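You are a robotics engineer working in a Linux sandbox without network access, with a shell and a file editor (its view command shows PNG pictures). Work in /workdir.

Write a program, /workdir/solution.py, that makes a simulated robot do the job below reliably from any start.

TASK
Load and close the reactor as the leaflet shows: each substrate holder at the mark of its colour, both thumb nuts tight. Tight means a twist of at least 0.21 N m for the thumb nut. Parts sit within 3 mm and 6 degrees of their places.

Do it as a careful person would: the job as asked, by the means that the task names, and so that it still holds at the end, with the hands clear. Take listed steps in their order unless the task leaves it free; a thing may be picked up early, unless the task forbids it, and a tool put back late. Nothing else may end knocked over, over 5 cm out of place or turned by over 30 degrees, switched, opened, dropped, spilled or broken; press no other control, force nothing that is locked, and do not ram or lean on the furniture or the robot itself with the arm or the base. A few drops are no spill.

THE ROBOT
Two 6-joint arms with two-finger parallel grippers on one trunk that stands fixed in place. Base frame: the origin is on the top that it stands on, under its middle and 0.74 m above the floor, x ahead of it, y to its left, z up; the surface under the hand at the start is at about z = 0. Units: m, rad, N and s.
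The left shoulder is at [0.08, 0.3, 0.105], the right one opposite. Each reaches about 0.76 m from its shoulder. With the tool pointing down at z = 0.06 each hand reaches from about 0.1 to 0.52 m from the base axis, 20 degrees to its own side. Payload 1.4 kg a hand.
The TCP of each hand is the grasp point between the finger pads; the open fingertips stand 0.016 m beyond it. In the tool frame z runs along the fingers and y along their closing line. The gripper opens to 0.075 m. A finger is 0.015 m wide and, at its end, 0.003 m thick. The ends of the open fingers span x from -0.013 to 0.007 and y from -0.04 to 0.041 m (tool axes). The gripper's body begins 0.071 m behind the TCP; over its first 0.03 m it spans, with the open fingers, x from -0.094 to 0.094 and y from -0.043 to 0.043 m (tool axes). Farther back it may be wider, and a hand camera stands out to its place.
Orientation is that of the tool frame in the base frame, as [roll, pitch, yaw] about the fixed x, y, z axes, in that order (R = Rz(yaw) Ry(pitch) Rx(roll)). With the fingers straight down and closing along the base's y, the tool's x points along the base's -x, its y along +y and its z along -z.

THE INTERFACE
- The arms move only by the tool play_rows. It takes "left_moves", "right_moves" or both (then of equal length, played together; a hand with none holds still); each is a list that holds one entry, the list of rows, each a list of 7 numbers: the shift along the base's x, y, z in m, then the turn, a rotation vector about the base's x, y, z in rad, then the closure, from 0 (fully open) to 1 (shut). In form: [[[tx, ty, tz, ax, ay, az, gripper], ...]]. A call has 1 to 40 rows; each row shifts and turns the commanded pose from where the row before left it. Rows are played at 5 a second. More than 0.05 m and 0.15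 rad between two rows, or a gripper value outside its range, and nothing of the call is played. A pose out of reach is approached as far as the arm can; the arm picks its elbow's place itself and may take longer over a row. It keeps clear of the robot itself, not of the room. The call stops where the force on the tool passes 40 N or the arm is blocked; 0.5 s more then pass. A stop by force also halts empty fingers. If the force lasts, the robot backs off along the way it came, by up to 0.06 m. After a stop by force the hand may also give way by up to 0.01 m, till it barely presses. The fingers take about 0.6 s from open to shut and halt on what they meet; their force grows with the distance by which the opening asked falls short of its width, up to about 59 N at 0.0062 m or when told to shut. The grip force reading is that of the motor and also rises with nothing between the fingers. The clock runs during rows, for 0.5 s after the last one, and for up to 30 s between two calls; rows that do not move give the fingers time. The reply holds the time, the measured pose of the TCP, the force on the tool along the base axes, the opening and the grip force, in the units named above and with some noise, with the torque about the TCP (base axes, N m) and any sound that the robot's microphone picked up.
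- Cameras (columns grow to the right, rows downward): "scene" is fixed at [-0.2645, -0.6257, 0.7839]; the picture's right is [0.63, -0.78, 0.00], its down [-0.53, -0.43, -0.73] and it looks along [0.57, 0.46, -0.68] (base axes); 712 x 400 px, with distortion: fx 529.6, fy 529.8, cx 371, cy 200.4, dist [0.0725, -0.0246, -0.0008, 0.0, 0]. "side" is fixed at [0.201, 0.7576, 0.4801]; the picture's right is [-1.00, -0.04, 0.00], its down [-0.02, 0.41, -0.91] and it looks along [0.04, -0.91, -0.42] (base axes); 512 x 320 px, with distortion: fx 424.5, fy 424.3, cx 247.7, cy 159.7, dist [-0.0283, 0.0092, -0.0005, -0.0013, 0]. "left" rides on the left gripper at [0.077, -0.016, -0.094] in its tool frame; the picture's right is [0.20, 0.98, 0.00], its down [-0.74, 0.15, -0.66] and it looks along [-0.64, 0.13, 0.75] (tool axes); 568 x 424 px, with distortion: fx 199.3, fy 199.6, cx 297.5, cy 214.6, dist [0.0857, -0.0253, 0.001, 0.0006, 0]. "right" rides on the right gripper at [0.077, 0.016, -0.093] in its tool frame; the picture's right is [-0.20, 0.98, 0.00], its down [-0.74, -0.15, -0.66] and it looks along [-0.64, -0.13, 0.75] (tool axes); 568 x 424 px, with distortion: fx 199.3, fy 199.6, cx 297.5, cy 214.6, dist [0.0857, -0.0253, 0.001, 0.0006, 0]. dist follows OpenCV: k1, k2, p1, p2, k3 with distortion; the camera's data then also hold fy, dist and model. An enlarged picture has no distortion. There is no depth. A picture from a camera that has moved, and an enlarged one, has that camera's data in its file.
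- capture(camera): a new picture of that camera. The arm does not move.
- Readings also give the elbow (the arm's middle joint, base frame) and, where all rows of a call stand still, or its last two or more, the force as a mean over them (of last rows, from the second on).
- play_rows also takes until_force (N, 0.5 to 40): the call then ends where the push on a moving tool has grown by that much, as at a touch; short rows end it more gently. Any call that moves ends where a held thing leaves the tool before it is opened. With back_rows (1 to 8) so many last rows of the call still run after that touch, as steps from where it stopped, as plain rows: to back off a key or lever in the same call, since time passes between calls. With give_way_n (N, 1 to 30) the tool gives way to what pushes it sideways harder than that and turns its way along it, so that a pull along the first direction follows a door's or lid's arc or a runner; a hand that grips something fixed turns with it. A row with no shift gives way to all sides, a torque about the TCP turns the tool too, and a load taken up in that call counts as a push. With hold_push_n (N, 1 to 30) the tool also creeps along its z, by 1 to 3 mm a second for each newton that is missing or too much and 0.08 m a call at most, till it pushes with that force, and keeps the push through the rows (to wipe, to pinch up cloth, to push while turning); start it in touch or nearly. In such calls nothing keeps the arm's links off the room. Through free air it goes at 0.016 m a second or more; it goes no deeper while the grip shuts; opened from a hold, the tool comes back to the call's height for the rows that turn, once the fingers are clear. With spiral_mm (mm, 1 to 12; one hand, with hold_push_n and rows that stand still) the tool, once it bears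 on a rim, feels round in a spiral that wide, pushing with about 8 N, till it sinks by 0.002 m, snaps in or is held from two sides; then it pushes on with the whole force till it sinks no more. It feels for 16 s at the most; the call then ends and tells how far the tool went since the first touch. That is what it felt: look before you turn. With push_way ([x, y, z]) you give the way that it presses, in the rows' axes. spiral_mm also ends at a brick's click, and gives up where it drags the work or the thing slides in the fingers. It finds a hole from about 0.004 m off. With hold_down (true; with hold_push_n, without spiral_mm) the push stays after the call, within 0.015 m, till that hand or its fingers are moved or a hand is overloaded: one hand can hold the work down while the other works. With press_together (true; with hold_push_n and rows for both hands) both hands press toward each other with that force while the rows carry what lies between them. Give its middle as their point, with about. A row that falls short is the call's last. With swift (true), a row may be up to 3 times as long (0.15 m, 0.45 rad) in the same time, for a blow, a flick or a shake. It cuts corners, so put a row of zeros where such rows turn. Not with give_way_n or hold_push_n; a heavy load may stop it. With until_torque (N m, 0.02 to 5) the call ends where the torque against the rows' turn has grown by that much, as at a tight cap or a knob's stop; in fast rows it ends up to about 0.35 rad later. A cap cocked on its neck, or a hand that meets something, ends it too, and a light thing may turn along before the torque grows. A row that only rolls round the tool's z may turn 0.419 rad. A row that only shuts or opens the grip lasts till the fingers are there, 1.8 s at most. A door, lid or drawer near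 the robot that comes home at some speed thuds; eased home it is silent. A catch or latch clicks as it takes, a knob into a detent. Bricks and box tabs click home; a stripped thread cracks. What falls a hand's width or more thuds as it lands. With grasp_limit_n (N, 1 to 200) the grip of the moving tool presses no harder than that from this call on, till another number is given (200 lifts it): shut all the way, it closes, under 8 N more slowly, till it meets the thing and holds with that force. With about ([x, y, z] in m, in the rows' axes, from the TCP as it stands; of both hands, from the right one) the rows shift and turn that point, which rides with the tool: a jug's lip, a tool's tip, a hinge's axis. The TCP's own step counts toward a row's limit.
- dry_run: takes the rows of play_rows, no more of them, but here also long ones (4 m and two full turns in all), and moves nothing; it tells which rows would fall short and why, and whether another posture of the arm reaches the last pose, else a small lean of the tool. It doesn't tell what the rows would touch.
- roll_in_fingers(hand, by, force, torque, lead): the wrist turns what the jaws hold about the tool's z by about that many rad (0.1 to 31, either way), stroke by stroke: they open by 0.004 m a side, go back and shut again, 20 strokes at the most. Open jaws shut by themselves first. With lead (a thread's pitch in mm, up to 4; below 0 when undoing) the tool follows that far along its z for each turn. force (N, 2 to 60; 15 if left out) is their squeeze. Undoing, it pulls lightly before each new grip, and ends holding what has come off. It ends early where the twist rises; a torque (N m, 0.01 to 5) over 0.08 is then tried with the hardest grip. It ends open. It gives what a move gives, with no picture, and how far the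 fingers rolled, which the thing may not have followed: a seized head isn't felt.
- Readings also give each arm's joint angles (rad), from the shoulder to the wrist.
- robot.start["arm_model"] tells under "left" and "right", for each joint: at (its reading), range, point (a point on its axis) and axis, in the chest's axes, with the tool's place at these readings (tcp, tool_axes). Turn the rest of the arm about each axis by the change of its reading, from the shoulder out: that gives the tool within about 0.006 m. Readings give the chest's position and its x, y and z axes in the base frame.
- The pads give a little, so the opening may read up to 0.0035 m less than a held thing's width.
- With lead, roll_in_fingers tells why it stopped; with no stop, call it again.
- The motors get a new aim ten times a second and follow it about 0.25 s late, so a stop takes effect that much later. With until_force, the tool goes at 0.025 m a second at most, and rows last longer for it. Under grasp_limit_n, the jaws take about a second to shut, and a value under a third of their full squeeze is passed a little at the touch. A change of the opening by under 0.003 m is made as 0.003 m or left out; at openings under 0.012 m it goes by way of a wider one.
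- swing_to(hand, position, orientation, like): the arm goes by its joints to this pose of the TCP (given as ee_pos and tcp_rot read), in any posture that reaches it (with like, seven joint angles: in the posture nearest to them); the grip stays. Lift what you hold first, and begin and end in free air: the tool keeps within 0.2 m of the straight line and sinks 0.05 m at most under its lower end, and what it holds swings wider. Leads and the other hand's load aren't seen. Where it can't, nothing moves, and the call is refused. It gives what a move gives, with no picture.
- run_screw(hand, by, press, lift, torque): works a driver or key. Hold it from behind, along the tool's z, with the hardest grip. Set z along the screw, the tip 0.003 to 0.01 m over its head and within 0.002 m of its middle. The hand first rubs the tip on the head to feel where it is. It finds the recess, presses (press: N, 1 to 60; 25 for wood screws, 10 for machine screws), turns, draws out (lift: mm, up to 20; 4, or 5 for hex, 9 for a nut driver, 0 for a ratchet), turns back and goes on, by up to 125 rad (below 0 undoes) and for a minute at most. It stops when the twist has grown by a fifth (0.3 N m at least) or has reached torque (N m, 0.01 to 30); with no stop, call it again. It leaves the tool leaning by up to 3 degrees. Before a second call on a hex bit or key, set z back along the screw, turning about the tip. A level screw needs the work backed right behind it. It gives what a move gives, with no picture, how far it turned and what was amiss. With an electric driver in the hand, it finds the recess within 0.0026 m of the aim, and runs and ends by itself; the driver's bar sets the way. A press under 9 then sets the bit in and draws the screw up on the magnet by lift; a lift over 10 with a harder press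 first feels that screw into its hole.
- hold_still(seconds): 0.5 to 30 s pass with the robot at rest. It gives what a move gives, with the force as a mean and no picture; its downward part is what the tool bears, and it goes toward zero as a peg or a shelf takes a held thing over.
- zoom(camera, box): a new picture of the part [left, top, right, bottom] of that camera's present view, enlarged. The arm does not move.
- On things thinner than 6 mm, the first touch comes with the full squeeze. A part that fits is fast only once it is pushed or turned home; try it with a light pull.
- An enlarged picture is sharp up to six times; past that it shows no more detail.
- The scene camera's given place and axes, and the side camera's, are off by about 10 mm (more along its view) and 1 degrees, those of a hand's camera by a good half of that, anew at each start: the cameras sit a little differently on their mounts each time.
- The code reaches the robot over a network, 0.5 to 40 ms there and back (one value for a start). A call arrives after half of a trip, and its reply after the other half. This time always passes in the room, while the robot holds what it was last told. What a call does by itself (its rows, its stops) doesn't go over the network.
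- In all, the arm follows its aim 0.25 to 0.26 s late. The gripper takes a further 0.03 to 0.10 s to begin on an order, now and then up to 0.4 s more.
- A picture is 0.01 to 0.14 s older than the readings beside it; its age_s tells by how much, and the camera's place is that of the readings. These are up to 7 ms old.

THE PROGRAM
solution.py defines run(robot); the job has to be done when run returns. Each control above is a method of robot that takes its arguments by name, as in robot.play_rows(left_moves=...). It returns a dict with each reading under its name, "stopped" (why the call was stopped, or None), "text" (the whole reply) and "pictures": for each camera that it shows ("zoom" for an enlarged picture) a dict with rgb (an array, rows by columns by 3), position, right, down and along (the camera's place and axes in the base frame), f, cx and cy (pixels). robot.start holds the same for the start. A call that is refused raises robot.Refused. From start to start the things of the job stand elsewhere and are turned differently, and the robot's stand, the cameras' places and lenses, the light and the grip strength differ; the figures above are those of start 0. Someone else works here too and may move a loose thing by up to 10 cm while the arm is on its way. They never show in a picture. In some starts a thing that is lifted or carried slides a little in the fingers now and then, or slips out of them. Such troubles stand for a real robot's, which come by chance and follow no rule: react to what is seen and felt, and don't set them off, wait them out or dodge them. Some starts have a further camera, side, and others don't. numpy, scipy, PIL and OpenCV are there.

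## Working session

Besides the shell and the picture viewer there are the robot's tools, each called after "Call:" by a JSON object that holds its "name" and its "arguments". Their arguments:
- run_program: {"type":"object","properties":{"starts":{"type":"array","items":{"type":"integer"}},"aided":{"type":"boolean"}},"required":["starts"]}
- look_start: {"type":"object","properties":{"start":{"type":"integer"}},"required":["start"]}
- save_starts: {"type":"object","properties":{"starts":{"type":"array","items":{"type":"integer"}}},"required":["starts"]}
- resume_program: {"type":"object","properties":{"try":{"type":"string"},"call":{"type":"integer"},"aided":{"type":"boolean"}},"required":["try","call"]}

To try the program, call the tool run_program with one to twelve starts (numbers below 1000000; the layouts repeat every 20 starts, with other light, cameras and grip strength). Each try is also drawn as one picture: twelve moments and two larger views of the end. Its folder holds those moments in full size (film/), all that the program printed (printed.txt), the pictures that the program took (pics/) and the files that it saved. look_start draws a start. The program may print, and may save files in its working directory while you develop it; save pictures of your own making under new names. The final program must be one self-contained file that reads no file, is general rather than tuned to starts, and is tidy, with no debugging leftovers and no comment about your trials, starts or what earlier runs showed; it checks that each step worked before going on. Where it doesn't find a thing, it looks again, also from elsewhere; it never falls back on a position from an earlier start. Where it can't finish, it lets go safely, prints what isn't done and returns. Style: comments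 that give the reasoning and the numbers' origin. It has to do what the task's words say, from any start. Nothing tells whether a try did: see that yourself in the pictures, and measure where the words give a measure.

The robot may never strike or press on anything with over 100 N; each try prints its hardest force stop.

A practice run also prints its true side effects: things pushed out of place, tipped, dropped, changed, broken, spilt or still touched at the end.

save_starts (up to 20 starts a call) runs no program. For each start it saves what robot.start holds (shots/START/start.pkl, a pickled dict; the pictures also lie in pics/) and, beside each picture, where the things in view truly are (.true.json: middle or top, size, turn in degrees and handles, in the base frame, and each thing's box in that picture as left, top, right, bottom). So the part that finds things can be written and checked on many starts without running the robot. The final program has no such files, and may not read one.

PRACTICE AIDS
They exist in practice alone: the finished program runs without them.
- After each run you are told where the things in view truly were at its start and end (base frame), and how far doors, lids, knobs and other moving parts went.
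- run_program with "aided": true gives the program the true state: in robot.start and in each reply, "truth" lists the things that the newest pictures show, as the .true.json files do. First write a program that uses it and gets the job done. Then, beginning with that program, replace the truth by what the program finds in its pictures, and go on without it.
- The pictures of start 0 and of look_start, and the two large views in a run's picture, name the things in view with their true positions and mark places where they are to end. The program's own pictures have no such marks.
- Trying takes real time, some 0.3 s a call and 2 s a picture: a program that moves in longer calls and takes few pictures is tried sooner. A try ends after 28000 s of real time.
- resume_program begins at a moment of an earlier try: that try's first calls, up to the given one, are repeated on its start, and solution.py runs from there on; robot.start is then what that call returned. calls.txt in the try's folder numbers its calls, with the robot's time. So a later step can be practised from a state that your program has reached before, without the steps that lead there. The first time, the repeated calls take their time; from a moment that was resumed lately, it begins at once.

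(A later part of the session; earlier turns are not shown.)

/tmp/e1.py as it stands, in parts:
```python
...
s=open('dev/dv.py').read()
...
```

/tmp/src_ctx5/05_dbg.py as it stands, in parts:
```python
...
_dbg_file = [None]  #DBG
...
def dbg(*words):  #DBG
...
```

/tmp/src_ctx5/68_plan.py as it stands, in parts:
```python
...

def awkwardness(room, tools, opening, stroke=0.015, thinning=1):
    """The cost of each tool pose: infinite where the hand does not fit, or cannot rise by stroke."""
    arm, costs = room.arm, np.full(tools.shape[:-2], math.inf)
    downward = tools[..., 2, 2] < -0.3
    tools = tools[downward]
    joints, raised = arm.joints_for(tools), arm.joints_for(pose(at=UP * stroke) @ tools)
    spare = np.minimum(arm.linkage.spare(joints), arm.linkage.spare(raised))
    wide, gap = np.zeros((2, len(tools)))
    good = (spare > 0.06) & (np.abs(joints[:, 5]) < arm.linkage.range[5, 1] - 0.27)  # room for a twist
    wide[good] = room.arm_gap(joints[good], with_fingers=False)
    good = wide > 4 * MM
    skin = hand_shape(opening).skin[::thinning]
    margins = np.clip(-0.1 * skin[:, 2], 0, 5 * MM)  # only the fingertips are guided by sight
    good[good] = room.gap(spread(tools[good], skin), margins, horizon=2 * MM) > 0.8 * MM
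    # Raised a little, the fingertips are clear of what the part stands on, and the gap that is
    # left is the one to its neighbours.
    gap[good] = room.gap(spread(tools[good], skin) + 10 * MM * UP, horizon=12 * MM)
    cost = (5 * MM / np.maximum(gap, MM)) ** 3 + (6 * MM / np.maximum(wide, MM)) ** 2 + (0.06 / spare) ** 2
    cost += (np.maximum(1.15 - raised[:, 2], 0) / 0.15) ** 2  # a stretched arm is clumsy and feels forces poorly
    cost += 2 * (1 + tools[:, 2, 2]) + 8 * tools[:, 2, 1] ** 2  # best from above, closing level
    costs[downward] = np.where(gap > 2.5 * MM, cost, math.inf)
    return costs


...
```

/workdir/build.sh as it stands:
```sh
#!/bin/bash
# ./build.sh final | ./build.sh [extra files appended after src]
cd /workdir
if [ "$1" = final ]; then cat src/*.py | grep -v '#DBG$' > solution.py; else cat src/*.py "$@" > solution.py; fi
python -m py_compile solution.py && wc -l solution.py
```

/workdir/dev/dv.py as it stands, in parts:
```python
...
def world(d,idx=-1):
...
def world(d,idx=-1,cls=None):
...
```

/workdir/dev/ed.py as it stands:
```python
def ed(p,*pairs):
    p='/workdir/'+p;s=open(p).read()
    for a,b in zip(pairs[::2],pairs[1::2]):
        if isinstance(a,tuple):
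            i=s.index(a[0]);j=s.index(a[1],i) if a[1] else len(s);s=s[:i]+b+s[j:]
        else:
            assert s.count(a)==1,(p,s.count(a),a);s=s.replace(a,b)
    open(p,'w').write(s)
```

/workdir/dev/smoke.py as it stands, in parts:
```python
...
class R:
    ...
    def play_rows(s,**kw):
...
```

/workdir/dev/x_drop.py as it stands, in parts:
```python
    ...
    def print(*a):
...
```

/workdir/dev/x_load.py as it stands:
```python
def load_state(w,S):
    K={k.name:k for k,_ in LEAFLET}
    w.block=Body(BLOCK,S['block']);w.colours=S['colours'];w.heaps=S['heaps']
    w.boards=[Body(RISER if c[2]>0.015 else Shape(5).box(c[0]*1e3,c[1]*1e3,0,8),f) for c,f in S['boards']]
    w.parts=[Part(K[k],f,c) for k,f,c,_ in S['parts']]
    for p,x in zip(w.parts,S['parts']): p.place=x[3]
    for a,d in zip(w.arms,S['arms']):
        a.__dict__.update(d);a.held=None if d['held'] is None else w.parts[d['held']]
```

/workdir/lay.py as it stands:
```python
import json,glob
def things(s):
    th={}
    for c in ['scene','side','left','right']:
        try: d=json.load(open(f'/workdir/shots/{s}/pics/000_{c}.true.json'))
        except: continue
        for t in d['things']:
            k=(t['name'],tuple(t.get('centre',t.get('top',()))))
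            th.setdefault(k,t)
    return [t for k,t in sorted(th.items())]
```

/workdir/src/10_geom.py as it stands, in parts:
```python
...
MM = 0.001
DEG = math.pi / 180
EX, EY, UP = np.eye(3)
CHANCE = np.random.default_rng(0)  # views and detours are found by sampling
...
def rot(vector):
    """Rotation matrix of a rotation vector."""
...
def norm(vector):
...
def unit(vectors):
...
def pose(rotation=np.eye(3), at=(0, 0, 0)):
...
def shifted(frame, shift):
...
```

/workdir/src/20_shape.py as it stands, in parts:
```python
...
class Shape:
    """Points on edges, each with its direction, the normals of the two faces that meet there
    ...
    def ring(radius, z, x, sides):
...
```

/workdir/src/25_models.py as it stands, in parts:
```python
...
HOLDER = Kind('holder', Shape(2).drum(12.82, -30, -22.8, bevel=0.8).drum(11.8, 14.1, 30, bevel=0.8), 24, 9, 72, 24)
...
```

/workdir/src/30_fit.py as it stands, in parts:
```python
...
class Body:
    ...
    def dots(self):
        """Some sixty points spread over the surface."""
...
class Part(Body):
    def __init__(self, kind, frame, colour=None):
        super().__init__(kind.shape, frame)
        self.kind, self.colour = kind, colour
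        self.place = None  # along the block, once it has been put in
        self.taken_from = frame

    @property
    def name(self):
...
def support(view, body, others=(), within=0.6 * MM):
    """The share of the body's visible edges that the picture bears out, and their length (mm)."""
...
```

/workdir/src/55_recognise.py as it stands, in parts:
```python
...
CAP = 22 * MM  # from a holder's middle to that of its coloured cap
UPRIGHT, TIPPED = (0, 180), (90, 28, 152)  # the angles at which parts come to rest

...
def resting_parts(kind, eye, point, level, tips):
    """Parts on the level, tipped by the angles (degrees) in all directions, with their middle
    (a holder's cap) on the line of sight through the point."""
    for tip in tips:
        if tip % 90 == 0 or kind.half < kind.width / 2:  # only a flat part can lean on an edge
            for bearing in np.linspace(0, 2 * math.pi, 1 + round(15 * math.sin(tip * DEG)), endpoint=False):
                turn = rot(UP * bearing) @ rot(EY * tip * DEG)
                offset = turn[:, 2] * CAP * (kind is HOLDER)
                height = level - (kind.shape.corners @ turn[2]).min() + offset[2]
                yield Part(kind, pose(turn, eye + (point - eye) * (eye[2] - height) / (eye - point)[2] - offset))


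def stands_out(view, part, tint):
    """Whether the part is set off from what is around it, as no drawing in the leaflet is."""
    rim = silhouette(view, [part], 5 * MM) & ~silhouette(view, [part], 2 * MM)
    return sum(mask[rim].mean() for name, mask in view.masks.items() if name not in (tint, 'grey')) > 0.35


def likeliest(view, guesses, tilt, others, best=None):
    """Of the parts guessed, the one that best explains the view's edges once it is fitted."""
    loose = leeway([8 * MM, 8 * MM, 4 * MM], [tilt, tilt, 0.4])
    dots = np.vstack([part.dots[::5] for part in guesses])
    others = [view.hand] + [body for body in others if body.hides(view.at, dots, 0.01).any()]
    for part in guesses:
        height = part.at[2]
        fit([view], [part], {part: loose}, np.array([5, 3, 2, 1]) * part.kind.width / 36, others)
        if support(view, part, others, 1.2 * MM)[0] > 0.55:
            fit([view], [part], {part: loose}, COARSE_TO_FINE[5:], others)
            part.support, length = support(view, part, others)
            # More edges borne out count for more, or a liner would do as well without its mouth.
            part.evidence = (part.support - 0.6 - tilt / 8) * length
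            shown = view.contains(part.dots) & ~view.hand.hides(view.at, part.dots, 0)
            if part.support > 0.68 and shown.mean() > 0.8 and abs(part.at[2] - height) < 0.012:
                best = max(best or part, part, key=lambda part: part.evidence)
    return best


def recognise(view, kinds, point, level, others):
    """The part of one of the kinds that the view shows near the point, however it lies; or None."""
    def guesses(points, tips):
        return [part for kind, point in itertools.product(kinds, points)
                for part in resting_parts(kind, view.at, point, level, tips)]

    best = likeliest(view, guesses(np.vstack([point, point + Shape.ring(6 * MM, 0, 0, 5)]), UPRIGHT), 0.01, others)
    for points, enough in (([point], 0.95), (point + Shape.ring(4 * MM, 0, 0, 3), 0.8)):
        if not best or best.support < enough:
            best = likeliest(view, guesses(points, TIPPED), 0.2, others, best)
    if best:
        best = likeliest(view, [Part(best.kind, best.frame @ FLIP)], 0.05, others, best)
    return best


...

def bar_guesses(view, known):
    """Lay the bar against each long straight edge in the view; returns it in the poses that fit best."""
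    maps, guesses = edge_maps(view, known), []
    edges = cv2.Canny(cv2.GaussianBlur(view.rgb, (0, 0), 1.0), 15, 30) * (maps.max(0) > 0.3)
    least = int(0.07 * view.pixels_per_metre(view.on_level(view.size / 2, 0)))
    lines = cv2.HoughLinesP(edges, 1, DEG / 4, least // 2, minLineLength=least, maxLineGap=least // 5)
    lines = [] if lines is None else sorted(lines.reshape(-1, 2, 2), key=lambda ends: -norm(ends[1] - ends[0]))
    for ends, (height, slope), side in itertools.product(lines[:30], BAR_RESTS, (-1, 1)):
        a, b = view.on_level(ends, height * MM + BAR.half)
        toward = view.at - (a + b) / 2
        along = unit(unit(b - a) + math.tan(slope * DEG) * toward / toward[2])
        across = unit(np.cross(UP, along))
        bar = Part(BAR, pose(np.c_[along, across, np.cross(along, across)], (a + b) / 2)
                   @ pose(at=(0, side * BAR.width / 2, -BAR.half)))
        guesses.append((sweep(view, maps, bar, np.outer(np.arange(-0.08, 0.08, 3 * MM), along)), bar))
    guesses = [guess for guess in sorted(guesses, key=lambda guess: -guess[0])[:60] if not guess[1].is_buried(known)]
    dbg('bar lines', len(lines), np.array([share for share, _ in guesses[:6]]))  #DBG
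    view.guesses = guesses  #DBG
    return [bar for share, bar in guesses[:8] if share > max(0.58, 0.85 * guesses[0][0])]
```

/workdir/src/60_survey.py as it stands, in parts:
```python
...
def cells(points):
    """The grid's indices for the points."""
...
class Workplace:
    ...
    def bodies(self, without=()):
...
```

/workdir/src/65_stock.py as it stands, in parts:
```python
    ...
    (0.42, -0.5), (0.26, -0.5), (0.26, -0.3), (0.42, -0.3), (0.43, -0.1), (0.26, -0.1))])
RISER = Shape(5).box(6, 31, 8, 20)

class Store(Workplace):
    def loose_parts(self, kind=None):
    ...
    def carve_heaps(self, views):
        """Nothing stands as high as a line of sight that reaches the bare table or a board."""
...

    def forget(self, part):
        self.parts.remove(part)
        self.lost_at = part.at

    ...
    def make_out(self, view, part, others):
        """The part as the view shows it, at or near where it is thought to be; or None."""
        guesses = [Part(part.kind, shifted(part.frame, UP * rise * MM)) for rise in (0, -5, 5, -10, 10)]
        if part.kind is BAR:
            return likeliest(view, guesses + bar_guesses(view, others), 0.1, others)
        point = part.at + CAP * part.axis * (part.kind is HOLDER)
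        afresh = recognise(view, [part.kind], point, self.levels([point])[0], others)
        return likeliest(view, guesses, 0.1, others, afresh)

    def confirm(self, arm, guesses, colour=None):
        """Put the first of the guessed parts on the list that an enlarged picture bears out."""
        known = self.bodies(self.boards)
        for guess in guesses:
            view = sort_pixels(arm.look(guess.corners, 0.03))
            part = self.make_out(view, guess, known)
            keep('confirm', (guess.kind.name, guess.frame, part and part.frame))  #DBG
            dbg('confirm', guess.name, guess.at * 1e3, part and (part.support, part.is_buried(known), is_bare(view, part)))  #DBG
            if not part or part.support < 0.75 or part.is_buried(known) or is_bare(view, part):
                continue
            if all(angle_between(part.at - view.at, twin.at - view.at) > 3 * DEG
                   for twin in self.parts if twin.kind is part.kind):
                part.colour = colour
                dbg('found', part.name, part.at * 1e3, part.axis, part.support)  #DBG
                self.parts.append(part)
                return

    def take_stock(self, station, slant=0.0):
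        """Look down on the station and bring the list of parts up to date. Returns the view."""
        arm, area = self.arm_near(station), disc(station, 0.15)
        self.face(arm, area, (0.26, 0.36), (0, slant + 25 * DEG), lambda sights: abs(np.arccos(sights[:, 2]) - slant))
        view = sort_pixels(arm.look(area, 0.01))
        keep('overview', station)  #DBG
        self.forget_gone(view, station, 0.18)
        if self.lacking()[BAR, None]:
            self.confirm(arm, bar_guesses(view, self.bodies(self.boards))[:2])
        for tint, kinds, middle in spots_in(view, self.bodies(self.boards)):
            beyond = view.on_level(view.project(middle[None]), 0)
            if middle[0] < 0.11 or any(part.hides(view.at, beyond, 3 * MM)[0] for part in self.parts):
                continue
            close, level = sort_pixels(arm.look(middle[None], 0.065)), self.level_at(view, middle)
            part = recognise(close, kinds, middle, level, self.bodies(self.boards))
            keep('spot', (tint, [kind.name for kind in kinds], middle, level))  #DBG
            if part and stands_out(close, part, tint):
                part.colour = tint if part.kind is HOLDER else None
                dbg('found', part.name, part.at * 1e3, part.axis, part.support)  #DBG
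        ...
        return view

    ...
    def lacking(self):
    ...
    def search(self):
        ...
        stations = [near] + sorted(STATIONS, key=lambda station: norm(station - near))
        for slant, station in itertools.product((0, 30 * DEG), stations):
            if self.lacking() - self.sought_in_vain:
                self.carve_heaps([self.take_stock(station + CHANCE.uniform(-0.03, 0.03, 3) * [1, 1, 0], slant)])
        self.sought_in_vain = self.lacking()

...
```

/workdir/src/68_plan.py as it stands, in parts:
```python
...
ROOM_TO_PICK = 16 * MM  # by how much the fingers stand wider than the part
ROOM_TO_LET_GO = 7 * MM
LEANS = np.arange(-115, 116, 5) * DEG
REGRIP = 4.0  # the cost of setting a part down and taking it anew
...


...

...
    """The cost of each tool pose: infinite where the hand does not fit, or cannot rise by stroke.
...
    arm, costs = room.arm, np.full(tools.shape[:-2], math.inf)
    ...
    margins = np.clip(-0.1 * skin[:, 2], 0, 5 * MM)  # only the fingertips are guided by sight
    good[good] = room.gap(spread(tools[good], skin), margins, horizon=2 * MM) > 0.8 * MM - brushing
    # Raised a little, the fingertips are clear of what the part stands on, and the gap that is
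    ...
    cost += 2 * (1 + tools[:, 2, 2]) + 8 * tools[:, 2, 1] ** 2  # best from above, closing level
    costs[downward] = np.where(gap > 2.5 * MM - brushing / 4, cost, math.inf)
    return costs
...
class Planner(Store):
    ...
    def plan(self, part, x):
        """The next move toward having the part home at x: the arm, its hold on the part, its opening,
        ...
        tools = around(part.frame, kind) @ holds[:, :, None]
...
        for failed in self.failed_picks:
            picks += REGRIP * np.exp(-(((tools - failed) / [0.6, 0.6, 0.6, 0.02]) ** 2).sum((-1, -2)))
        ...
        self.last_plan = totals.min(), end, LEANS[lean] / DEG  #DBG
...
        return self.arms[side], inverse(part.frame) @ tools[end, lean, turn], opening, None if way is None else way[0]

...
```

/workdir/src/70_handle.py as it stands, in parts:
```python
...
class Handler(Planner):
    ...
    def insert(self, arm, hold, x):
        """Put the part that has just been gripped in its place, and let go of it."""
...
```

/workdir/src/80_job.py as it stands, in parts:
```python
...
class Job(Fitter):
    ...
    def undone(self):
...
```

```bash
cd /workdir && python - <<'E'
import sys;sys.path.insert(0,'dev')
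from ed import ed
ed('src/68_plan.py',
'''def awkwardness(room, tools, opening, stroke=0.015, thinning=1):
    """The cost of each tool pose: infinite where the hand does not fit, or cannot rise by stroke."""''',
'''def awkwardness(room, tools, opening, stroke=0.015, thinning=1, brushing=0.0):
    """The cost of each tool pose: infinite where the hand does not fit, or cannot rise by stroke.
    Brushing is how much of its safety margin the hand may use up."""''',
"horizon=2 * MM) > 0.8 * MM","horizon=2 * MM) > 0.8 * MM - brushing",
"np.where(gap > 2.5 * MM, cost, math.inf)","np.where(gap > 2.5 * MM - brushing / 4, cost, math.inf)",
"REGRIP = 4.0  # the cost of setting a part down and taking it anew\n",
"""REGRIP = 4.0  # the cost of setting a part down and taking it anew
# Ways to pick a part, for ever tighter spots: the fingers' play, brushing, and the cost.
PICKS = ((ROOM_TO_PICK, 0.0, 0.0), (ROOM_TO_LET_GO, 0.0, 1.5 * REGRIP), (5 * MM, 3.5 * MM, 6 * REGRIP))
""",
("        picks, tight = (np.array","        for failed in self.failed_picks"),
'''        picks = np.array([[cost + awkwardness(room, tools, kind.width + play, brushing=brushing) for room in rooms]
                          for play, brushing, cost in PICKS])
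        plays, picks = np.array(PICKS)[picks.argmin(0), 0], picks.min(0)
''',
"        opening = kind.width + ROOM_TO_LET_GO if narrow[side, end, lean, turn] else opening\n",
"        opening = kind.width + plays[side, end, lean, turn]\n")
E
./build.sh
cat > dev/m4.py <<'E'
import sys;sys.path.insert(0,'/workdir/dev')
import dv;from dv import *
dv._dbg_file[0]=sys.stdout; dv.keep=lambda *a:None
for a in sys.argv[1:]:
    w=world('runs/'+a,cls=Job)
    for k,x in {s[0]:s for s in w.undone() if w.loose_parts(s[0])}.values():
      for p in w.loose_parts(k):
        t=time.time()
        try: r=w.plan(p,x);print(a,p.name,p.at,'opening',r[2],'%.1fs'%(time.time()-t))
        except Trouble as e: print(a,p.name,p.at,e)
E
timeout 550 python dev/m4.py 031_start86 031_start96 031_start82
```

```text
2425 solution.py
[0 0s] plan clamp bar right cost 25.17 end 0 lean 5 None
031_start86 clamp bar [ 0.36 -0.14  0.01] opening 0.039 0.4s
[0 0s] plan spring pack right cost 0.3883 end 0 lean 0 None
031_start86 spring pack [ 0.29 -0.39  0.01] opening 0.038 10.1s
[0 0s] plan spring pack right cost 0.5294 end 1 lean -5 None
031_start86 spring pack [ 0.24 -0.27  0.01] opening 0.038 7.7s
[0 0s] plan spring pack left cost 62.24 end 1 lean -90 (array([0.33, 0.11, 0.02]), array([-0.5 ,  0.87,  0.  ]))
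031_start86 spring pack [0.46 0.18 0.01] opening 0.027 12.9s
[0 0s] plan spring pack right cost 56.02 end 1 lean -80 (array([0.33, 0.01, 0.01]), array([-0.87,  0.5 ,  0.  ]))
031_start86 spring pack [0.45 0.17 0.01] opening 0.027 11.4s
[0 0s] plan thumb nut right cost 0.4364 end 0 lean -5 None
031_start86 thumb nut [ 0.3  -0.48  0.02] opening 0.047 1.6s
[0 0s] plan thumb nut right cost 0.4413 end 0 lean -5 None
031_start86 thumb nut [ 0.23 -0.42  0.01] opening 0.047 1.8s
[0 0s] plan clamp bar right cost 29.43 end 0 lean -15 None
031_start96 clamp bar [ 0.36 -0.13  0.  ] opening 0.039 0.2s
[0 0s] plan spring pack right cost 2.211 end 0 lean 15 None
031_start96 spring pack [ 0.34 -0.33  0.01] opening 0.038 9.4s
[0 0s] plan spring pack right cost 2.157 end 0 lean 15 None
031_start96 spring pack [ 0.25 -0.21  0.01] opening 0.038 7.6s
[0 0s] plan thumb nut right cost 2.576 end 0 lean -20 None
031_start96 thumb nut [ 0.25 -0.3   0.01] opening 0.047 1.4s
[0 0s] plan thumb nut right cost 2.489 end 0 lean -20 None
031_start96 thumb nut [ 0.26 -0.41  0.01] opening 0.047 1.3s
031_start82 green holder [0.33 0.32 0.02] there is no way to take the green holder to its place
[0 0s] plan thumb nut right cost 40.99 end 1 lean -80 (array([ 0.29, -0.25,  0.02]), array([-0., -1.,  0.]))
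031_start82 thumb nut [ 0.47 -0.11  0.02] opening 0.036 5.6s
```

```bash
cd /workdir && grep -n "found spring" runs/031_start86/dbg.txt; cat dev/ov.py dev/l2.py; sed -n '/^def world/,$p' dev/dv.py
```

```text
94:[131 226s] found spring pack [ 291.9  -386.17   14.69] [-0. -0. -1.] 0.9893
97:[136 231s] found spring pack [ 240.27 -271.17   11.59] [0. 0. 1.] 1
511:[513 849s] found spring pack [458.74 183.39  10.85] [-0.86  0.51 -0.09] 0.7362
512:[514 849s] found spring pack [450.93 171.27  11.2 ] [-0.85  0.53  0.04] 0.7436
"""ov.py cols scale run:call ... : the nearest kept view at or after each call (o = overview only, t = tints too)"""
import sys;sys.path.insert(0,'/workdir/dev')
from dv import *
from i4 import tints
ims=[];C={}
for a in sys.argv[3:]:
    d,n=a.split(':');d='/workdir/runs/'+d;fl=n.lstrip('0123456789');n=int(n[:len(n)-len(fl)])
    if d not in C: C[d]=loadlog(d),kept(d)
    L,K=C[d];m=min(k for name,k,x in K if name==('overview' if 'o' in fl else 'view') and k>=n);v=one_view(d,m,L,K);print(m,end=' ')
    ims.append(v.rgb)
    if 't' in fl: ims.append(tints(v))
show(ims,int(sys.argv[1]),float(sys.argv[2]))
"""take_stock offline on a recorded overview; zooms are crops of it: l2.py run:call"""
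import sys;sys.path.insert(0,'/workdir/dev')
import dv;from dv import *
d,n=sys.argv[1].split(':');d='runs/'+d;n=int(n);L=loadlog(d);K=kept(d);S=[m for name,m,x in K if name=='state']
w=world(d,max(1,max(i for i,m in enumerate(S) if m<=n)),cls=Job);st=[x for name,m,x in K if name=='overview' and m==n][0];w.surveyed=True
dv._dbg_file[0]=sys.stdout;dv.keep=lambda *a:None
w.face=lambda *a:None
for a in w.arms: a.look=lambda *x:one_view(d,n,L,K)
lid=[p for p in w.parts if p.kind is LID][0];print(lid.at)
w.parts=[p for p in w.parts if p.kind is not BAR and not(p.place==lid.place and p.kind is not LINER)]
w.take_stock(st)
for p in w.loose_parts(BAR): w.inspect(p)
def world(d,idx=-1):
    S=[x for name,n,x in kept(d) if name=='state'][idx];rb=Fake();rb.start=loadlog(d)[0][3];w=Handler(rb)
    w.block=Body(BLOCK,S['block']);w.colours=S['colours'];w.G=S.get('G');w.heaps=S['heaps']
    w.boards=[Body(Shape(5).box(c[0]*1e3,c[1]*1e3,0,8),f) for c,f in S['boards']];w.parts=[Part(KK[k],f,c) for k,f,c in S['parts']]
    for a,x in zip(w.arms,S['arms']): a.__dict__.update(x);a.held=None if x['held'] is None else w.parts[x['held']]
    return w
NAMES={'white liner':LINER,'liner lid':LID,'clamp bar':BAR,'disc spring pack':SPRING,'thumb nut':NUT}
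def truth_of(d):
    K=kept(d);T=[x for n,_,x in K if n=='truth'][0];G=[x for n,_,x in K if n=='gauge'][0];s=int(d.split('start')[-1])
    return [dict(t,at=apply(G,t['centre']),kind=NAMES.get(t['name'],HOLDER if 'holder' in t['name'] else None)) for t in T]
D21=[f'/workdir/runs/021_start{s}' for s in (1,2,4,6,7,10,12,13,16,17)]+[f'/workdir/runs/022_start{s}' for s in (9,14)]
@functools.lru_cache
def start_of(d): return pickle.load(open(f"/workdir/shots/{int(d.split('start')[-1])%20}/start.pkl",'rb'))
def truth2(d,block):
    T=things(int(d.split('start')[-1])%20);tb=[t for t in T if t['name']=='reactor block'][0];tf=pose(rot(UP*tb['yaw']*DEG),np.array(tb['centre'])*[1,1,0])
    if (tf[:3,0]@block[:3,0])<0: tf=tf@pose(rot(UP*math.pi))
    G=block@inverse(tf)
    return [dict(t,at=apply(G,t['centre']),kind=NAMES.get(t['name'],HOLDER if 'holder' in t['name'] else None)) for t in T if t['name'] in NAMES or 'holder' in t['name']]
def compare(P,T,tol=6):
    P=list(P);o=[];E=[];S=[];Z=[]
    for t in T:
        p=min(P,key=lambda p:norm(p.at-t['at'])) if P else None
        if not p or norm(p.at-t['at'])>0.015 or p.kind is not t['kind']: o.append(('MISS',t['name'],t['at'].round(2).tolist(),t['tilt']));continue
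        P.remove(p);tilt=angle_between(p.axis,UP)/DEG;E.append(norm(p.at-t['at'])*1e3);S.append(p.support);Z.append((p.at-t['at'])[2]*1e3)
        if p.kind is SPRING: tilt=min(tilt,180-tilt)
        if abs(tilt-t['tilt'])>tol: o.append(('TILT',p.name,round(tilt),t['tilt']))
    return (f'err {np.median(E):.1f} {max(E):.1f} z {min(Z):.1f} {max(Z):.1f} sup {min(S):.2f} {np.median(S):.2f} '+str(o+[('EXTRA',p.name,p.at.round(2).tolist(),round(p.support,2)) for p in P])).replace("'",'')
def mkpart(k,f,c=None,s=0):
    p=Part(KK[k],f,c);p.support=s;return p
def world(d,idx=-1,cls=None):
    S=[x for name,n,x in kept(d) if name=='state'][idx];rb=Fake();rb.start=loadlog(d)[0][3]
    for p in rb.start['pictures'].values(): p['rgb']=np.tile(np.uint8([140,160,148]),(424,568,1))
    w=(cls or Planner)(rb);load_state(w,S);return w
exec(open('/workdir/dev/x_load.py').read())

def table_chroma(rgb):
    colours, table = chroma(rgb), np.array([-0.14, -0.08])
    for reach in (0.11, 0.08, 0.05, 0.05):
        table = np.median(colours[np.linalg.norm(colours - table, axis=-1) < reach], axis=0)
    return table
```

```bash
cd /workdir && sed -n 505,513p runs/031_start86/dbg.txt | cut -c1-160; python dev/ov.py 3 0.5 031_start86:511o 031_start86:513 031_start86:514; for d in runs/031_start*; do grep -h "found" $d/dbg.txt | awk -v d=$d '$NF<0.82{print d,$0}' | cut -c10-140; done
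```

```text
[504 842s]   steer 2 left [ 0.  0.  1. -2.  0. -2.] [ 0.3  -0.01 -0.23] trim [-12.  12. -26.  36.  -8. -29.] F [-1.2 -0.3 -1.6] [-0.05  0.03  0.02]
[505 844s]   steer 2 left [-4.  2. -3.  3.  0. -3.] [-0.64 -0.67  0.3 ] trim [ 2. -6. 17. -4. -7. -6.] F [-0.7  0.9  0.5] [ 0.01 -0.01  0.01]
[506 847s]   waiting [ -6.11  13.85 -29.86  27.14  -0.08  -7.33]
[507 848s]   waiting [ -8.11  13.85 -29.86  27.14  -0.08  -7.33]
[508 848s]   waiting [ -8.11  13.85 -27.86  27.14  -0.08  -7.33]
[511 849s] found green holder [448.93 173.7    7.47] [-0.51 -0.86 -0.04] 0.8353
[513 849s] found spring pack [458.74 183.39  10.85] [-0.86  0.51 -0.09] 0.7362
[514 849s] found spring pack [450.93 171.27  11.2 ] [-0.85  0.53  0.04] 0.7436
[516 859s]   drop -1.968 [-1.07 -1.72  0.  ]
756 513 514 start81 [75 142s] found spring pack [222.24 200.29  15.09] [-0.57  0.04 -0.82] 0.6872
start81 [79 150s] found green holder [227.93 246.15  37.58] [ 0.01 -0.    1.  ] 0.813
start82 [65 109s] found thumb nut [458.06 168.16  12.18] [-0.46  0.13  0.88] 0.6866
start82 [397 611s] found green holder [361.36 297.57  35.11] [0. 0. 1.] 0.7009
start82 [779 1442s] found green holder [332.91 318.89  17.42] [0.26 0.96 0.04] 0.7547
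start82 [804 1490s] found lid [ 179.66 -176.77   20.97] [-0.84  0.54 -0.01] 0.7868
start82 [1018 1838s] found spring pack [529.59 -73.25  12.59] [ 0.1  -0.99  0.06] 0.7574
start82 [1236 2214s] found thumb nut [ 477.29 -105.72   13.37] [ 0.73 -0.68  0.  ] 0.7446
start86 [160 272s] found orange holder [171.98 142.95  34.93] [0.01 0.   1.  ] 0.8112
start86 [470 780s] found green holder [324.54   4.73   4.91] [-0.08 -1.   -0.  ] 0.7621
start86 [513 849s] found spring pack [458.74 183.39  10.85] [-0.86  0.51 -0.09] 0.7362
start86 [514 849s] found spring pack [450.93 171.27  11.2 ] [-0.85  0.53  0.04] 0.7436
start87 [98 165s] found spring pack [311.09 410.9   13.11] [ 0.97 -0.11  0.2 ] 0.7647
start87 [112 198s] found thumb nut [ 296.03 -371.19   19.57] [ 0.52 -0.57  0.64] 0.6848
start87 [638 1121s] found green holder [311.14 136.74   7.77] [0.98 0.21 0.  ] 0.7293
start89 [323 524s] found spring pack [442.27 117.56  12.53] [0.01 1.   0.  ] 0.7217
start89 [740 1223s] found spring pack [471.84  13.25  10.49] [-0.98 -0.14 -0.14] 0.6818
start89 [920 1590s] found liner [443.66 -89.2   16.77] [-1.   -0.09 -0.  ] 0.7175
start89 [941 1629s] found spring pack [ 460.57 -211.36   11.75] [ 0.99 -0.06  0.12] 0.6941
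start91 [123 220s] found spring pack [ 188.44 -346.83   10.67] [ 0.38 -0.01 -0.93] 0.7126
start91 [449 761s] found lid [258.95 -28.67  23.07] [ 1.   -0.07 -0.02] 0.8163
start91 [748 1274s] found spring pack [ 364.24 -123.75   11.09] [-0.27  0.96 -0.05] 0.7586
start91 [778 1326s] found spring pack [382.69 -33.88  12.07] [-0.96 -0.27  0.02] 0.7109
start94 [107 182s] found spring pack [ 507.31 -491.78   10.93] [0.05 1.   0.03] 0.7451
start94 [1515 1474s] found blue holder [491.43 -67.92  11.8 ] [ 0.76 -0.65 -0.03] 0.7354
start94 [1550 1540s] found blue holder [474.14  47.26  11.36] [ 0.57 -0.82 -0.01] 0.7522
start94 [2512 2531s] found lid [363.02 274.09  18.39] [-0.  0.  1.] 0.7991
start96 [72 128s] found blue holder [266.85 223.74  35.6 ] [ 0. -0.  1.] 0.7749
start96 [73 128s] found green holder [300.17 373.83   3.91] [0.14 0.98 0.13] 0.7517
start96 [75 128s] found thumb nut [248.01 267.31  14.01] [0.32 0.37 0.87] 0.6878
start96 [455 710s] found green holder [303.99 369.68  10.46] [ 0.1   0.99 -0.02] 0.735
start98 [92 144s] found spring pack [352.91 621.38  11.62] [-0.42 -0.33  0.84] 0.6843
start98 [695 1134s] found spring pack [405.37 -52.15  21.22] [ 0.83 -0.54  0.14] 0.75
start98 [964 1620s] found thumb nut [ 521.56 -159.38    9.79] [ 0.97 -0.1   0.21] 0.7926
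start98 [978 1650s] found thumb nut [ 523.02 -160.89   12.66] [ 0.98 -0.1   0.15] 0.8014
start99 [619 1269s] found green holder [363.45 260.43  19.48] [ 0.99 -0.07  0.09] 0.7236
start99 [620 1269s] found lid [392.41  99.7   23.45] [-1.   -0.07 -0.04] 0.7558
start99 [879 1687s] found spring pack [ 283.19 -162.83   10.72] [-0.97  0.19  0.12] 0.8065
start99 [880 1687s] found spring pack [ 310.47 -170.82   11.95] [ 0.11  0.95 -0.28] 0.7092
start99 [1007 1950s] found spring pack [ 314.38 -166.96   12.29] [ 0.17  0.95 -0.27] 0.7078
start99 [1031 1984s] found spring pack [393.48 -34.39  10.33] [-0.84  0.3  -0.45] 0.7124
start99 [1111 2138s] found spring pack [ 277.55 -160.38   11.05] [-0.15 -0.96  0.24] 0.7278
```

View /workdir/pics/m.png

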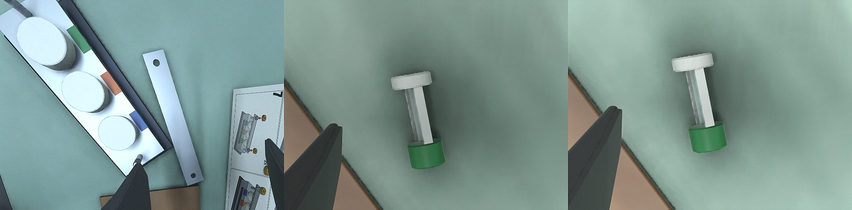

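```bash
cd /workdir && python - <<'E'
import sys;sys.path.insert(0,'dev')
from ed import ed
ed('src/30_fit.py',"        self.taken_from = frame\n","        self.taken_from = frame\n        self.sight = UP  # toward where it was last seen from\n")
ed('src/55_recognise.py',
"UPRIGHT, TIPPED = (0, 180), (90, 28, 152)  # the angles at which parts come to rest",
"UPRIGHT, TIPPED, PROPPED = (0, 180), (90, 28, 152), (55, 125)  # the angles at which parts come to rest",
("    for tip in tips:\n        if tip % 90 == 0","\n\ndef stands_out"),
'''    for tip in tips:
        if tip % 90 and kind.half > kind.width / 2:  # a long part does not stay as steep as a flat one
            tip = 90 + 0.4 * (tip - 90)
        for bearing in np.linspace(0, 2 * math.pi, 1 + round(15 * math.sin(tip * DEG)), endpoint=False):
            turn = rot(UP * bearing) @ rot(EY * tip * DEG)
            offset = turn[:, 2] * CAP * (kind is HOLDER)
            height = level - (kind.shape.corners @ turn[2]).min() + offset[2]
            yield Part(kind, pose(turn, eye + (point - eye) * (eye[2] - height) / (eye - point)[2] - offset))
''',
"            part.support, length = support(view, part, others)\n",
"            part.support, length = support(view, part, others)\n            part.sight = unit(view.at - part.at)\n",
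("    for points, enough in (([point], 0.95)","    if best:\n"),
'''    for points, tips, enough in (([point], TIPPED, 0.95), (point + Shape.ring(4 * MM, 0, 0, 3), TIPPED, 0.8),
                                 ([point], PROPPED, 0.8)):
        if not best or best.support < enough:
            best = likeliest(view, guesses(points, tips), 0.2, others, best)
''',
"def bar_guesses(view, known):","def bar_guesses(view, known, least_share):",
"if share > max(0.58, 0.85 * guesses[0][0])]","if share > max(least_share, 0.8 * guesses[0][0])]")
ed('src/65_stock.py',
"shifted(part.frame, UP * rise * MM)) for rise in (0, -5, 5, -10, 10)]","shifted(part.frame, part.sight * rise * MM)) for rise in (0, -5, 5, -10, 10)]",
"            return likeliest(view, guesses + bar_guesses(view, others), 0.1, others)\n",
"""            guesses += [bar for bar in bar_guesses(view, others, 0.5) if norm(bar.at - part.at) < 0.04]
            return likeliest(view, guesses, 0.1, others)
""",
"            self.confirm(arm, bar_guesses(view, self.bodies(self.boards))[:2])\n",
"""            bars = bar_guesses(view, self.bodies(self.boards), 0.45 if self.surveyed else 0.58)
            self.confirm(arm, [bar for bar in bars if not self.is_in_heap(bar)][:3])
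""",
"    def forget(self, part):\n",
'''    def is_in_heap(self, part):
        """Whether it would lie within the leaflet, whose drawings look much like the parts."""
        return self.surveyed and np.median(self.heaps[cells(part.dots)] - part.dots[:, 2]) > 0.04

    def forget(self, part):
''',
("            if part and stands_out(close, part, tint):","                dbg('found', part.name, part.at * 1e3, part.axis, part.support)  #DBG\n                self.parts.append(part)\n                drop"),
'''            if not part or not stands_out(close, part, tint):
                continue
            part.colour = tint if part.kind is HOLDER else None
            wanted = self.lacking()[part.kind, part.colour] or not self.surveyed
            if part.support > 0.85 or wanted and not self.is_in_heap(part):
''',
"RISER = Shape(5)","""# Parts that have rolled away may lie farther out.
OUTSKIRTS = np.array([(0.3, 0.68, 0.02), *((0.62, y, 0.02) for y in np.linspace(0.5, -0.5, 5)), (0.3, -0.68, 0.02)])
RISER = Shape(5)""",
("        for slant, station in itertools.product((0, 30 * DEG), stations):","        self.sought_in_vain = self.lacking()"),
'''        for slant, station in itertools.product((0, 30 * DEG), [*stations, *OUTSKIRTS]):
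            if self.lacking() - self.sought_in_vain:
                with contextlib.suppress(NoWay):
                    self.carve_heaps([self.take_stock(station + CHANCE.uniform(-0.03, 0.03, 3) * [1, 1, 0], slant)])
''')
E
./build.sh; cat dev/k1.py dev/g3.py dev/smoke.py
```

```text
2441 solution.py
"""bar finder on recorded overviews: k1.py run:from:to ..."""
import sys;sys.path.insert(0,'/workdir/dev')
from dv import *
def one(a):
    d,lo,hi=a.split(':');d='runs/'+d;L=loadlog(d);K=kept(d);S=[n for name,n,x in K if name=='state'];o=[]
    for n in [n for name,n,x in K if name=='overview' and int(lo)<=n<=int(hi)]:
        w=world(d,max(i for i,m in enumerate(S) if m<=n));v=sort_pixels(one_view(d,n,L,K));t0=time.time()
        known=[b for b in w.bodies(w.boards) if getattr(b,'kind',None) is not BAR]
        G=bar_guesses(v,known);b=G and likeliest(v,G,.1,known);T=[t for m in range(n-3,n+1) for t in L[m][3].get('truth') or [] if t['name']=='clamp bar'];seen=''
        if T:
            tb=Part(BAR,pose(rot(UP*T[-1]['yaw']*DEG),T[-1]['centre']));seen='*'*int(v.contains(tb.corners).all() and not v.hand.hides(v.at,tb.corners,0).any())
        o.append(f'{n}{seen}:{v.guesses[0][0] if v.guesses else 0:.2f}'+(f' {b.support:.2f} {(b.at*1e3).round().astype(int)} t{angle_between(b.axis,UP)/DEG:.0f}' if b else ''))
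    return f'{a} {time.time()-t0:.1f}s '+' | '.join(o)
if __name__=='__main__': print('\n'.join(multiprocessing.Pool(2).map(one,sys.argv[1:],1)))
import sys;sys.path.insert(0,'/workdir/dev')
from dv import *
def one(d):
    cv2.setNumThreads(1)
    K=kept(d);L=loadlog(d);B=[x for n,_,x in K if n=='calib'][0][2];T=truth2(d,B);o=[];good=0;t0=time.time();S=[];N=0
    for nm,n,x in K:
        if nm!='spot' or x[1]==[BAR.name]: continue
        v=sort_pixels(one_view(d,n,L,K));p=recognise(v,[KK[k] for k in x[1]],x[2],x[3],[Body(BLOCK,B)]);N+=1
        t=min(T,key=lambda t:norm(np.cross(unit(x[2]-v.at),t['at']-v.at)));off=norm(np.cross(unit(x[2]-v.at),t['at']-v.at))
        real=off<0.026 and t['kind'].name in x[1]
        if p and stands_out(v,p,x[0]):
            tilt=angle_between(p.axis,UP)/DEG
            if p.kind is SPRING: tilt=min(tilt,180-tilt)
            if real and p.kind is t['kind'] and norm(p.at-t['at'])<0.012:
                good+=1;S.append(p.support)
                if abs(tilt-t['tilt'])>8: o.append((n,'TILT',p.name,round(tilt),t['tilt'],round(p.support,2)))
            else: o.append((n,'FALSE',p.name,round(p.support,2),t['name'] if real else ''))
        elif real: o.append((n,'MISS',t['name'],t['tilt'],round(off*1e3)))
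    return f'{d[-2:]} {(time.time()-t0)/N:.1f}s x{N} good {good} {np.sort(S)[:3]} {o}'.replace("'",'')
print('\n'.join(multiprocessing.Pool(2).map(one,sorted(glob.glob(f'runs/{sys.argv[1]}_*')),1)))
"""flow test with a purely kinematic robot and blind vision"""
import sys;sys.path.insert(0,'/workdir/dev')
import dv;from dv import *
d=sys.argv[1];w=world(d,cls=Job);w.surveyed=True
class R:
    class Refused(Exception): pass
    def __init__(s): s.start=w.robot.start;s.last={};s.T={a.name:a.linkage.forward(a.command) for a in w.arms};s.t=0;s.n=0
    def play_rows(s,**kw):
        a=[a for a in w.arms if a.name+'_moves' in kw][0];h=a.name;q=a.joints
        for r in kw[h+'_moves'][0]:
            assert norm(r[:3])<=.05 and norm(r[3:6])<=.15;s.T[h]=moved(s.T[h],np.array(r[:6]));s.t+=.2;c=a.linkage.backward(s.T[h]);q=np.clip(q,c-a.DRAG,c+a.DRAG)
        s.t+=.5;s.n+=1;k=(w.undone()or[(NUT,)])[0][0]
        if a.held and w.in_work:
            F=a.tool_at(q)@a.grip;S=w.seat(k,w.in_work[1])
            if norm((F-S)[:2,3])<.03 and F[2,3]<S[2,3]: q=a.joints_for(shifted(a.tool_at(q),(S-F)[:3,3]))
        tq=.5*(bool(w.in_work) and w.in_work[0].kind is NUT and w.in_work[0].at[2]<.1171)
        return {h+'_joint angles':np.insert(q,2,0),h+'_width':max(.075*(1-r[6]),k.width-.001),h+'_contact_force':[0]*3,h+'_moment':[0,0,tq],h+'_finger_force':0,'stopped':None,'text':''}
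    def zoom(s,**kw): s.n+=1;return {'pictures':{'zoom':dict(rgb=np.full((42,56,3),128,np.uint8),f=20,cx=28,cy=21)}}
rb=w.robot=R()
for a in w.arms: a.robot=rb
dv.support=lambda *a,**k:(1.,100);dv.fit=lambda v,b,f,*a:{t:np.eye(6) for t in f};w.inspect=lambda p:None;w.search=lambda:None;w.check_block=lambda:w.arms[1]
dv._dbg_file[0]=open('/tmp/smoke.txt','w');dv.keep=lambda *a:None
if __name__=="__main__":
    try: w.work()
    except Hopeless as e: print(e)
    w.finish();print(rb.t,rb.n)
```

```bash
cd /workdir && python - <<'E'
import sys;sys.path.insert(0,'dev')
from ed import ed
ed('dev/k1.py',"G=bar_guesses(v,known);","w.surveyed=True;G=[b for b in bar_guesses(v,known,.45) if not w.is_in_heap(b)][:3];")
ed('dev/smoke.py',"    def zoom(s,**kw):","""    def swing_to(s,hand,position,orientation,like):
        s.T[hand]=pose(Rotation.from_euler('xyz',orientation).as_matrix(),position);a=[a for a in w.arms if a.name==hand][0];return s.play_rows(**{hand+'_moves':[[[0]*6+[a.closure]]]})
    def zoom(s,**kw):""")
E
(timeout 500 python dev/smoke.py runs/028_start31 2>&1 | tail -5) & (timeout 500 python dev/k1.py 031_start89:720:860 031_start99:860:1000 2>&1 | tail); wait
```

```text
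031_start89:720:860 2.0s 724*:0.56 0.96 [357 -52 103] t5 | 735:0.59 | 742:0.68 0.93 [352 -49  94] t10 | 754:0.57 | 756:0.50 | 758:0.43 | 762:0.49 | 767:0.44 | 770:0.55 | 776:0.26 | 786:0.67 | 793:0.32 | 803:0.62 | 810:0.47 | 813:0.71 0.70 [ 472 -452   93] t7 | 819:0.43 | 822:0.37 | 832:0.51 | 838:0.42 | 841:0.47 | 847:0.43 | 852*:0.58 0.94 [354 -50 104] t9
031_start99:860:1000 2.6s 871*:0.48 0.95 [333 -42  99] t11 | 882:0.41 | 887:0.58 | 891:0.34 | 905:0.48 | 911:0.36 | 913:0.62 | 926:0.32 | 929:0.40 | 936:0.31 | 939:0.58 | 949:0.24 | 956:0.31 | 968*:0.49 | 984:0.46 | 999:0.52 0.85 [341 -51  78] t12
The reactor is loaded and closed.
1057.600000000084 717
```

```bash
cd /workdir && timeout 570 python dev/g3.py 028 2>&1 | cut -c1-420 | tail -8
```

```text
21 1.9s x40 good 15 [0.81 0.91 0.92] [(85, MISS, white liner, 0, 18)]
27 2.2s x35 good 14 [0.75 0.79 0.81] [(69, MISS, white liner, 0, 13), (113, MISS, disc spring pack, 90, 5), (116, MISS, disc spring pack, 90, 5)]
30 2.5s x56 good 13 [0.75 0.91 0.92] [(69, MISS, blue substrate holder, 0, 5), (80, MISS, white liner, 90, 23)]
31 1.6s x30 good 17 [0.7  0.83 0.89] []
33 1.5s x27 good 14 [0.81 0.9  0.93] [(76, MISS, liner lid, 17, 13)]
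36 1.7s x25 good 14 [0.7  0.87 0.91] [(73, MISS, green substrate holder, 91, 26)]
38 1.8s x29 good 15 [0.83 0.85 0.88] [(122, TILT, thumb nut, 19, 0, 0.88)]
```

```bash
cd /workdir && ./build.sh
```

```text
2441 solution.py
```

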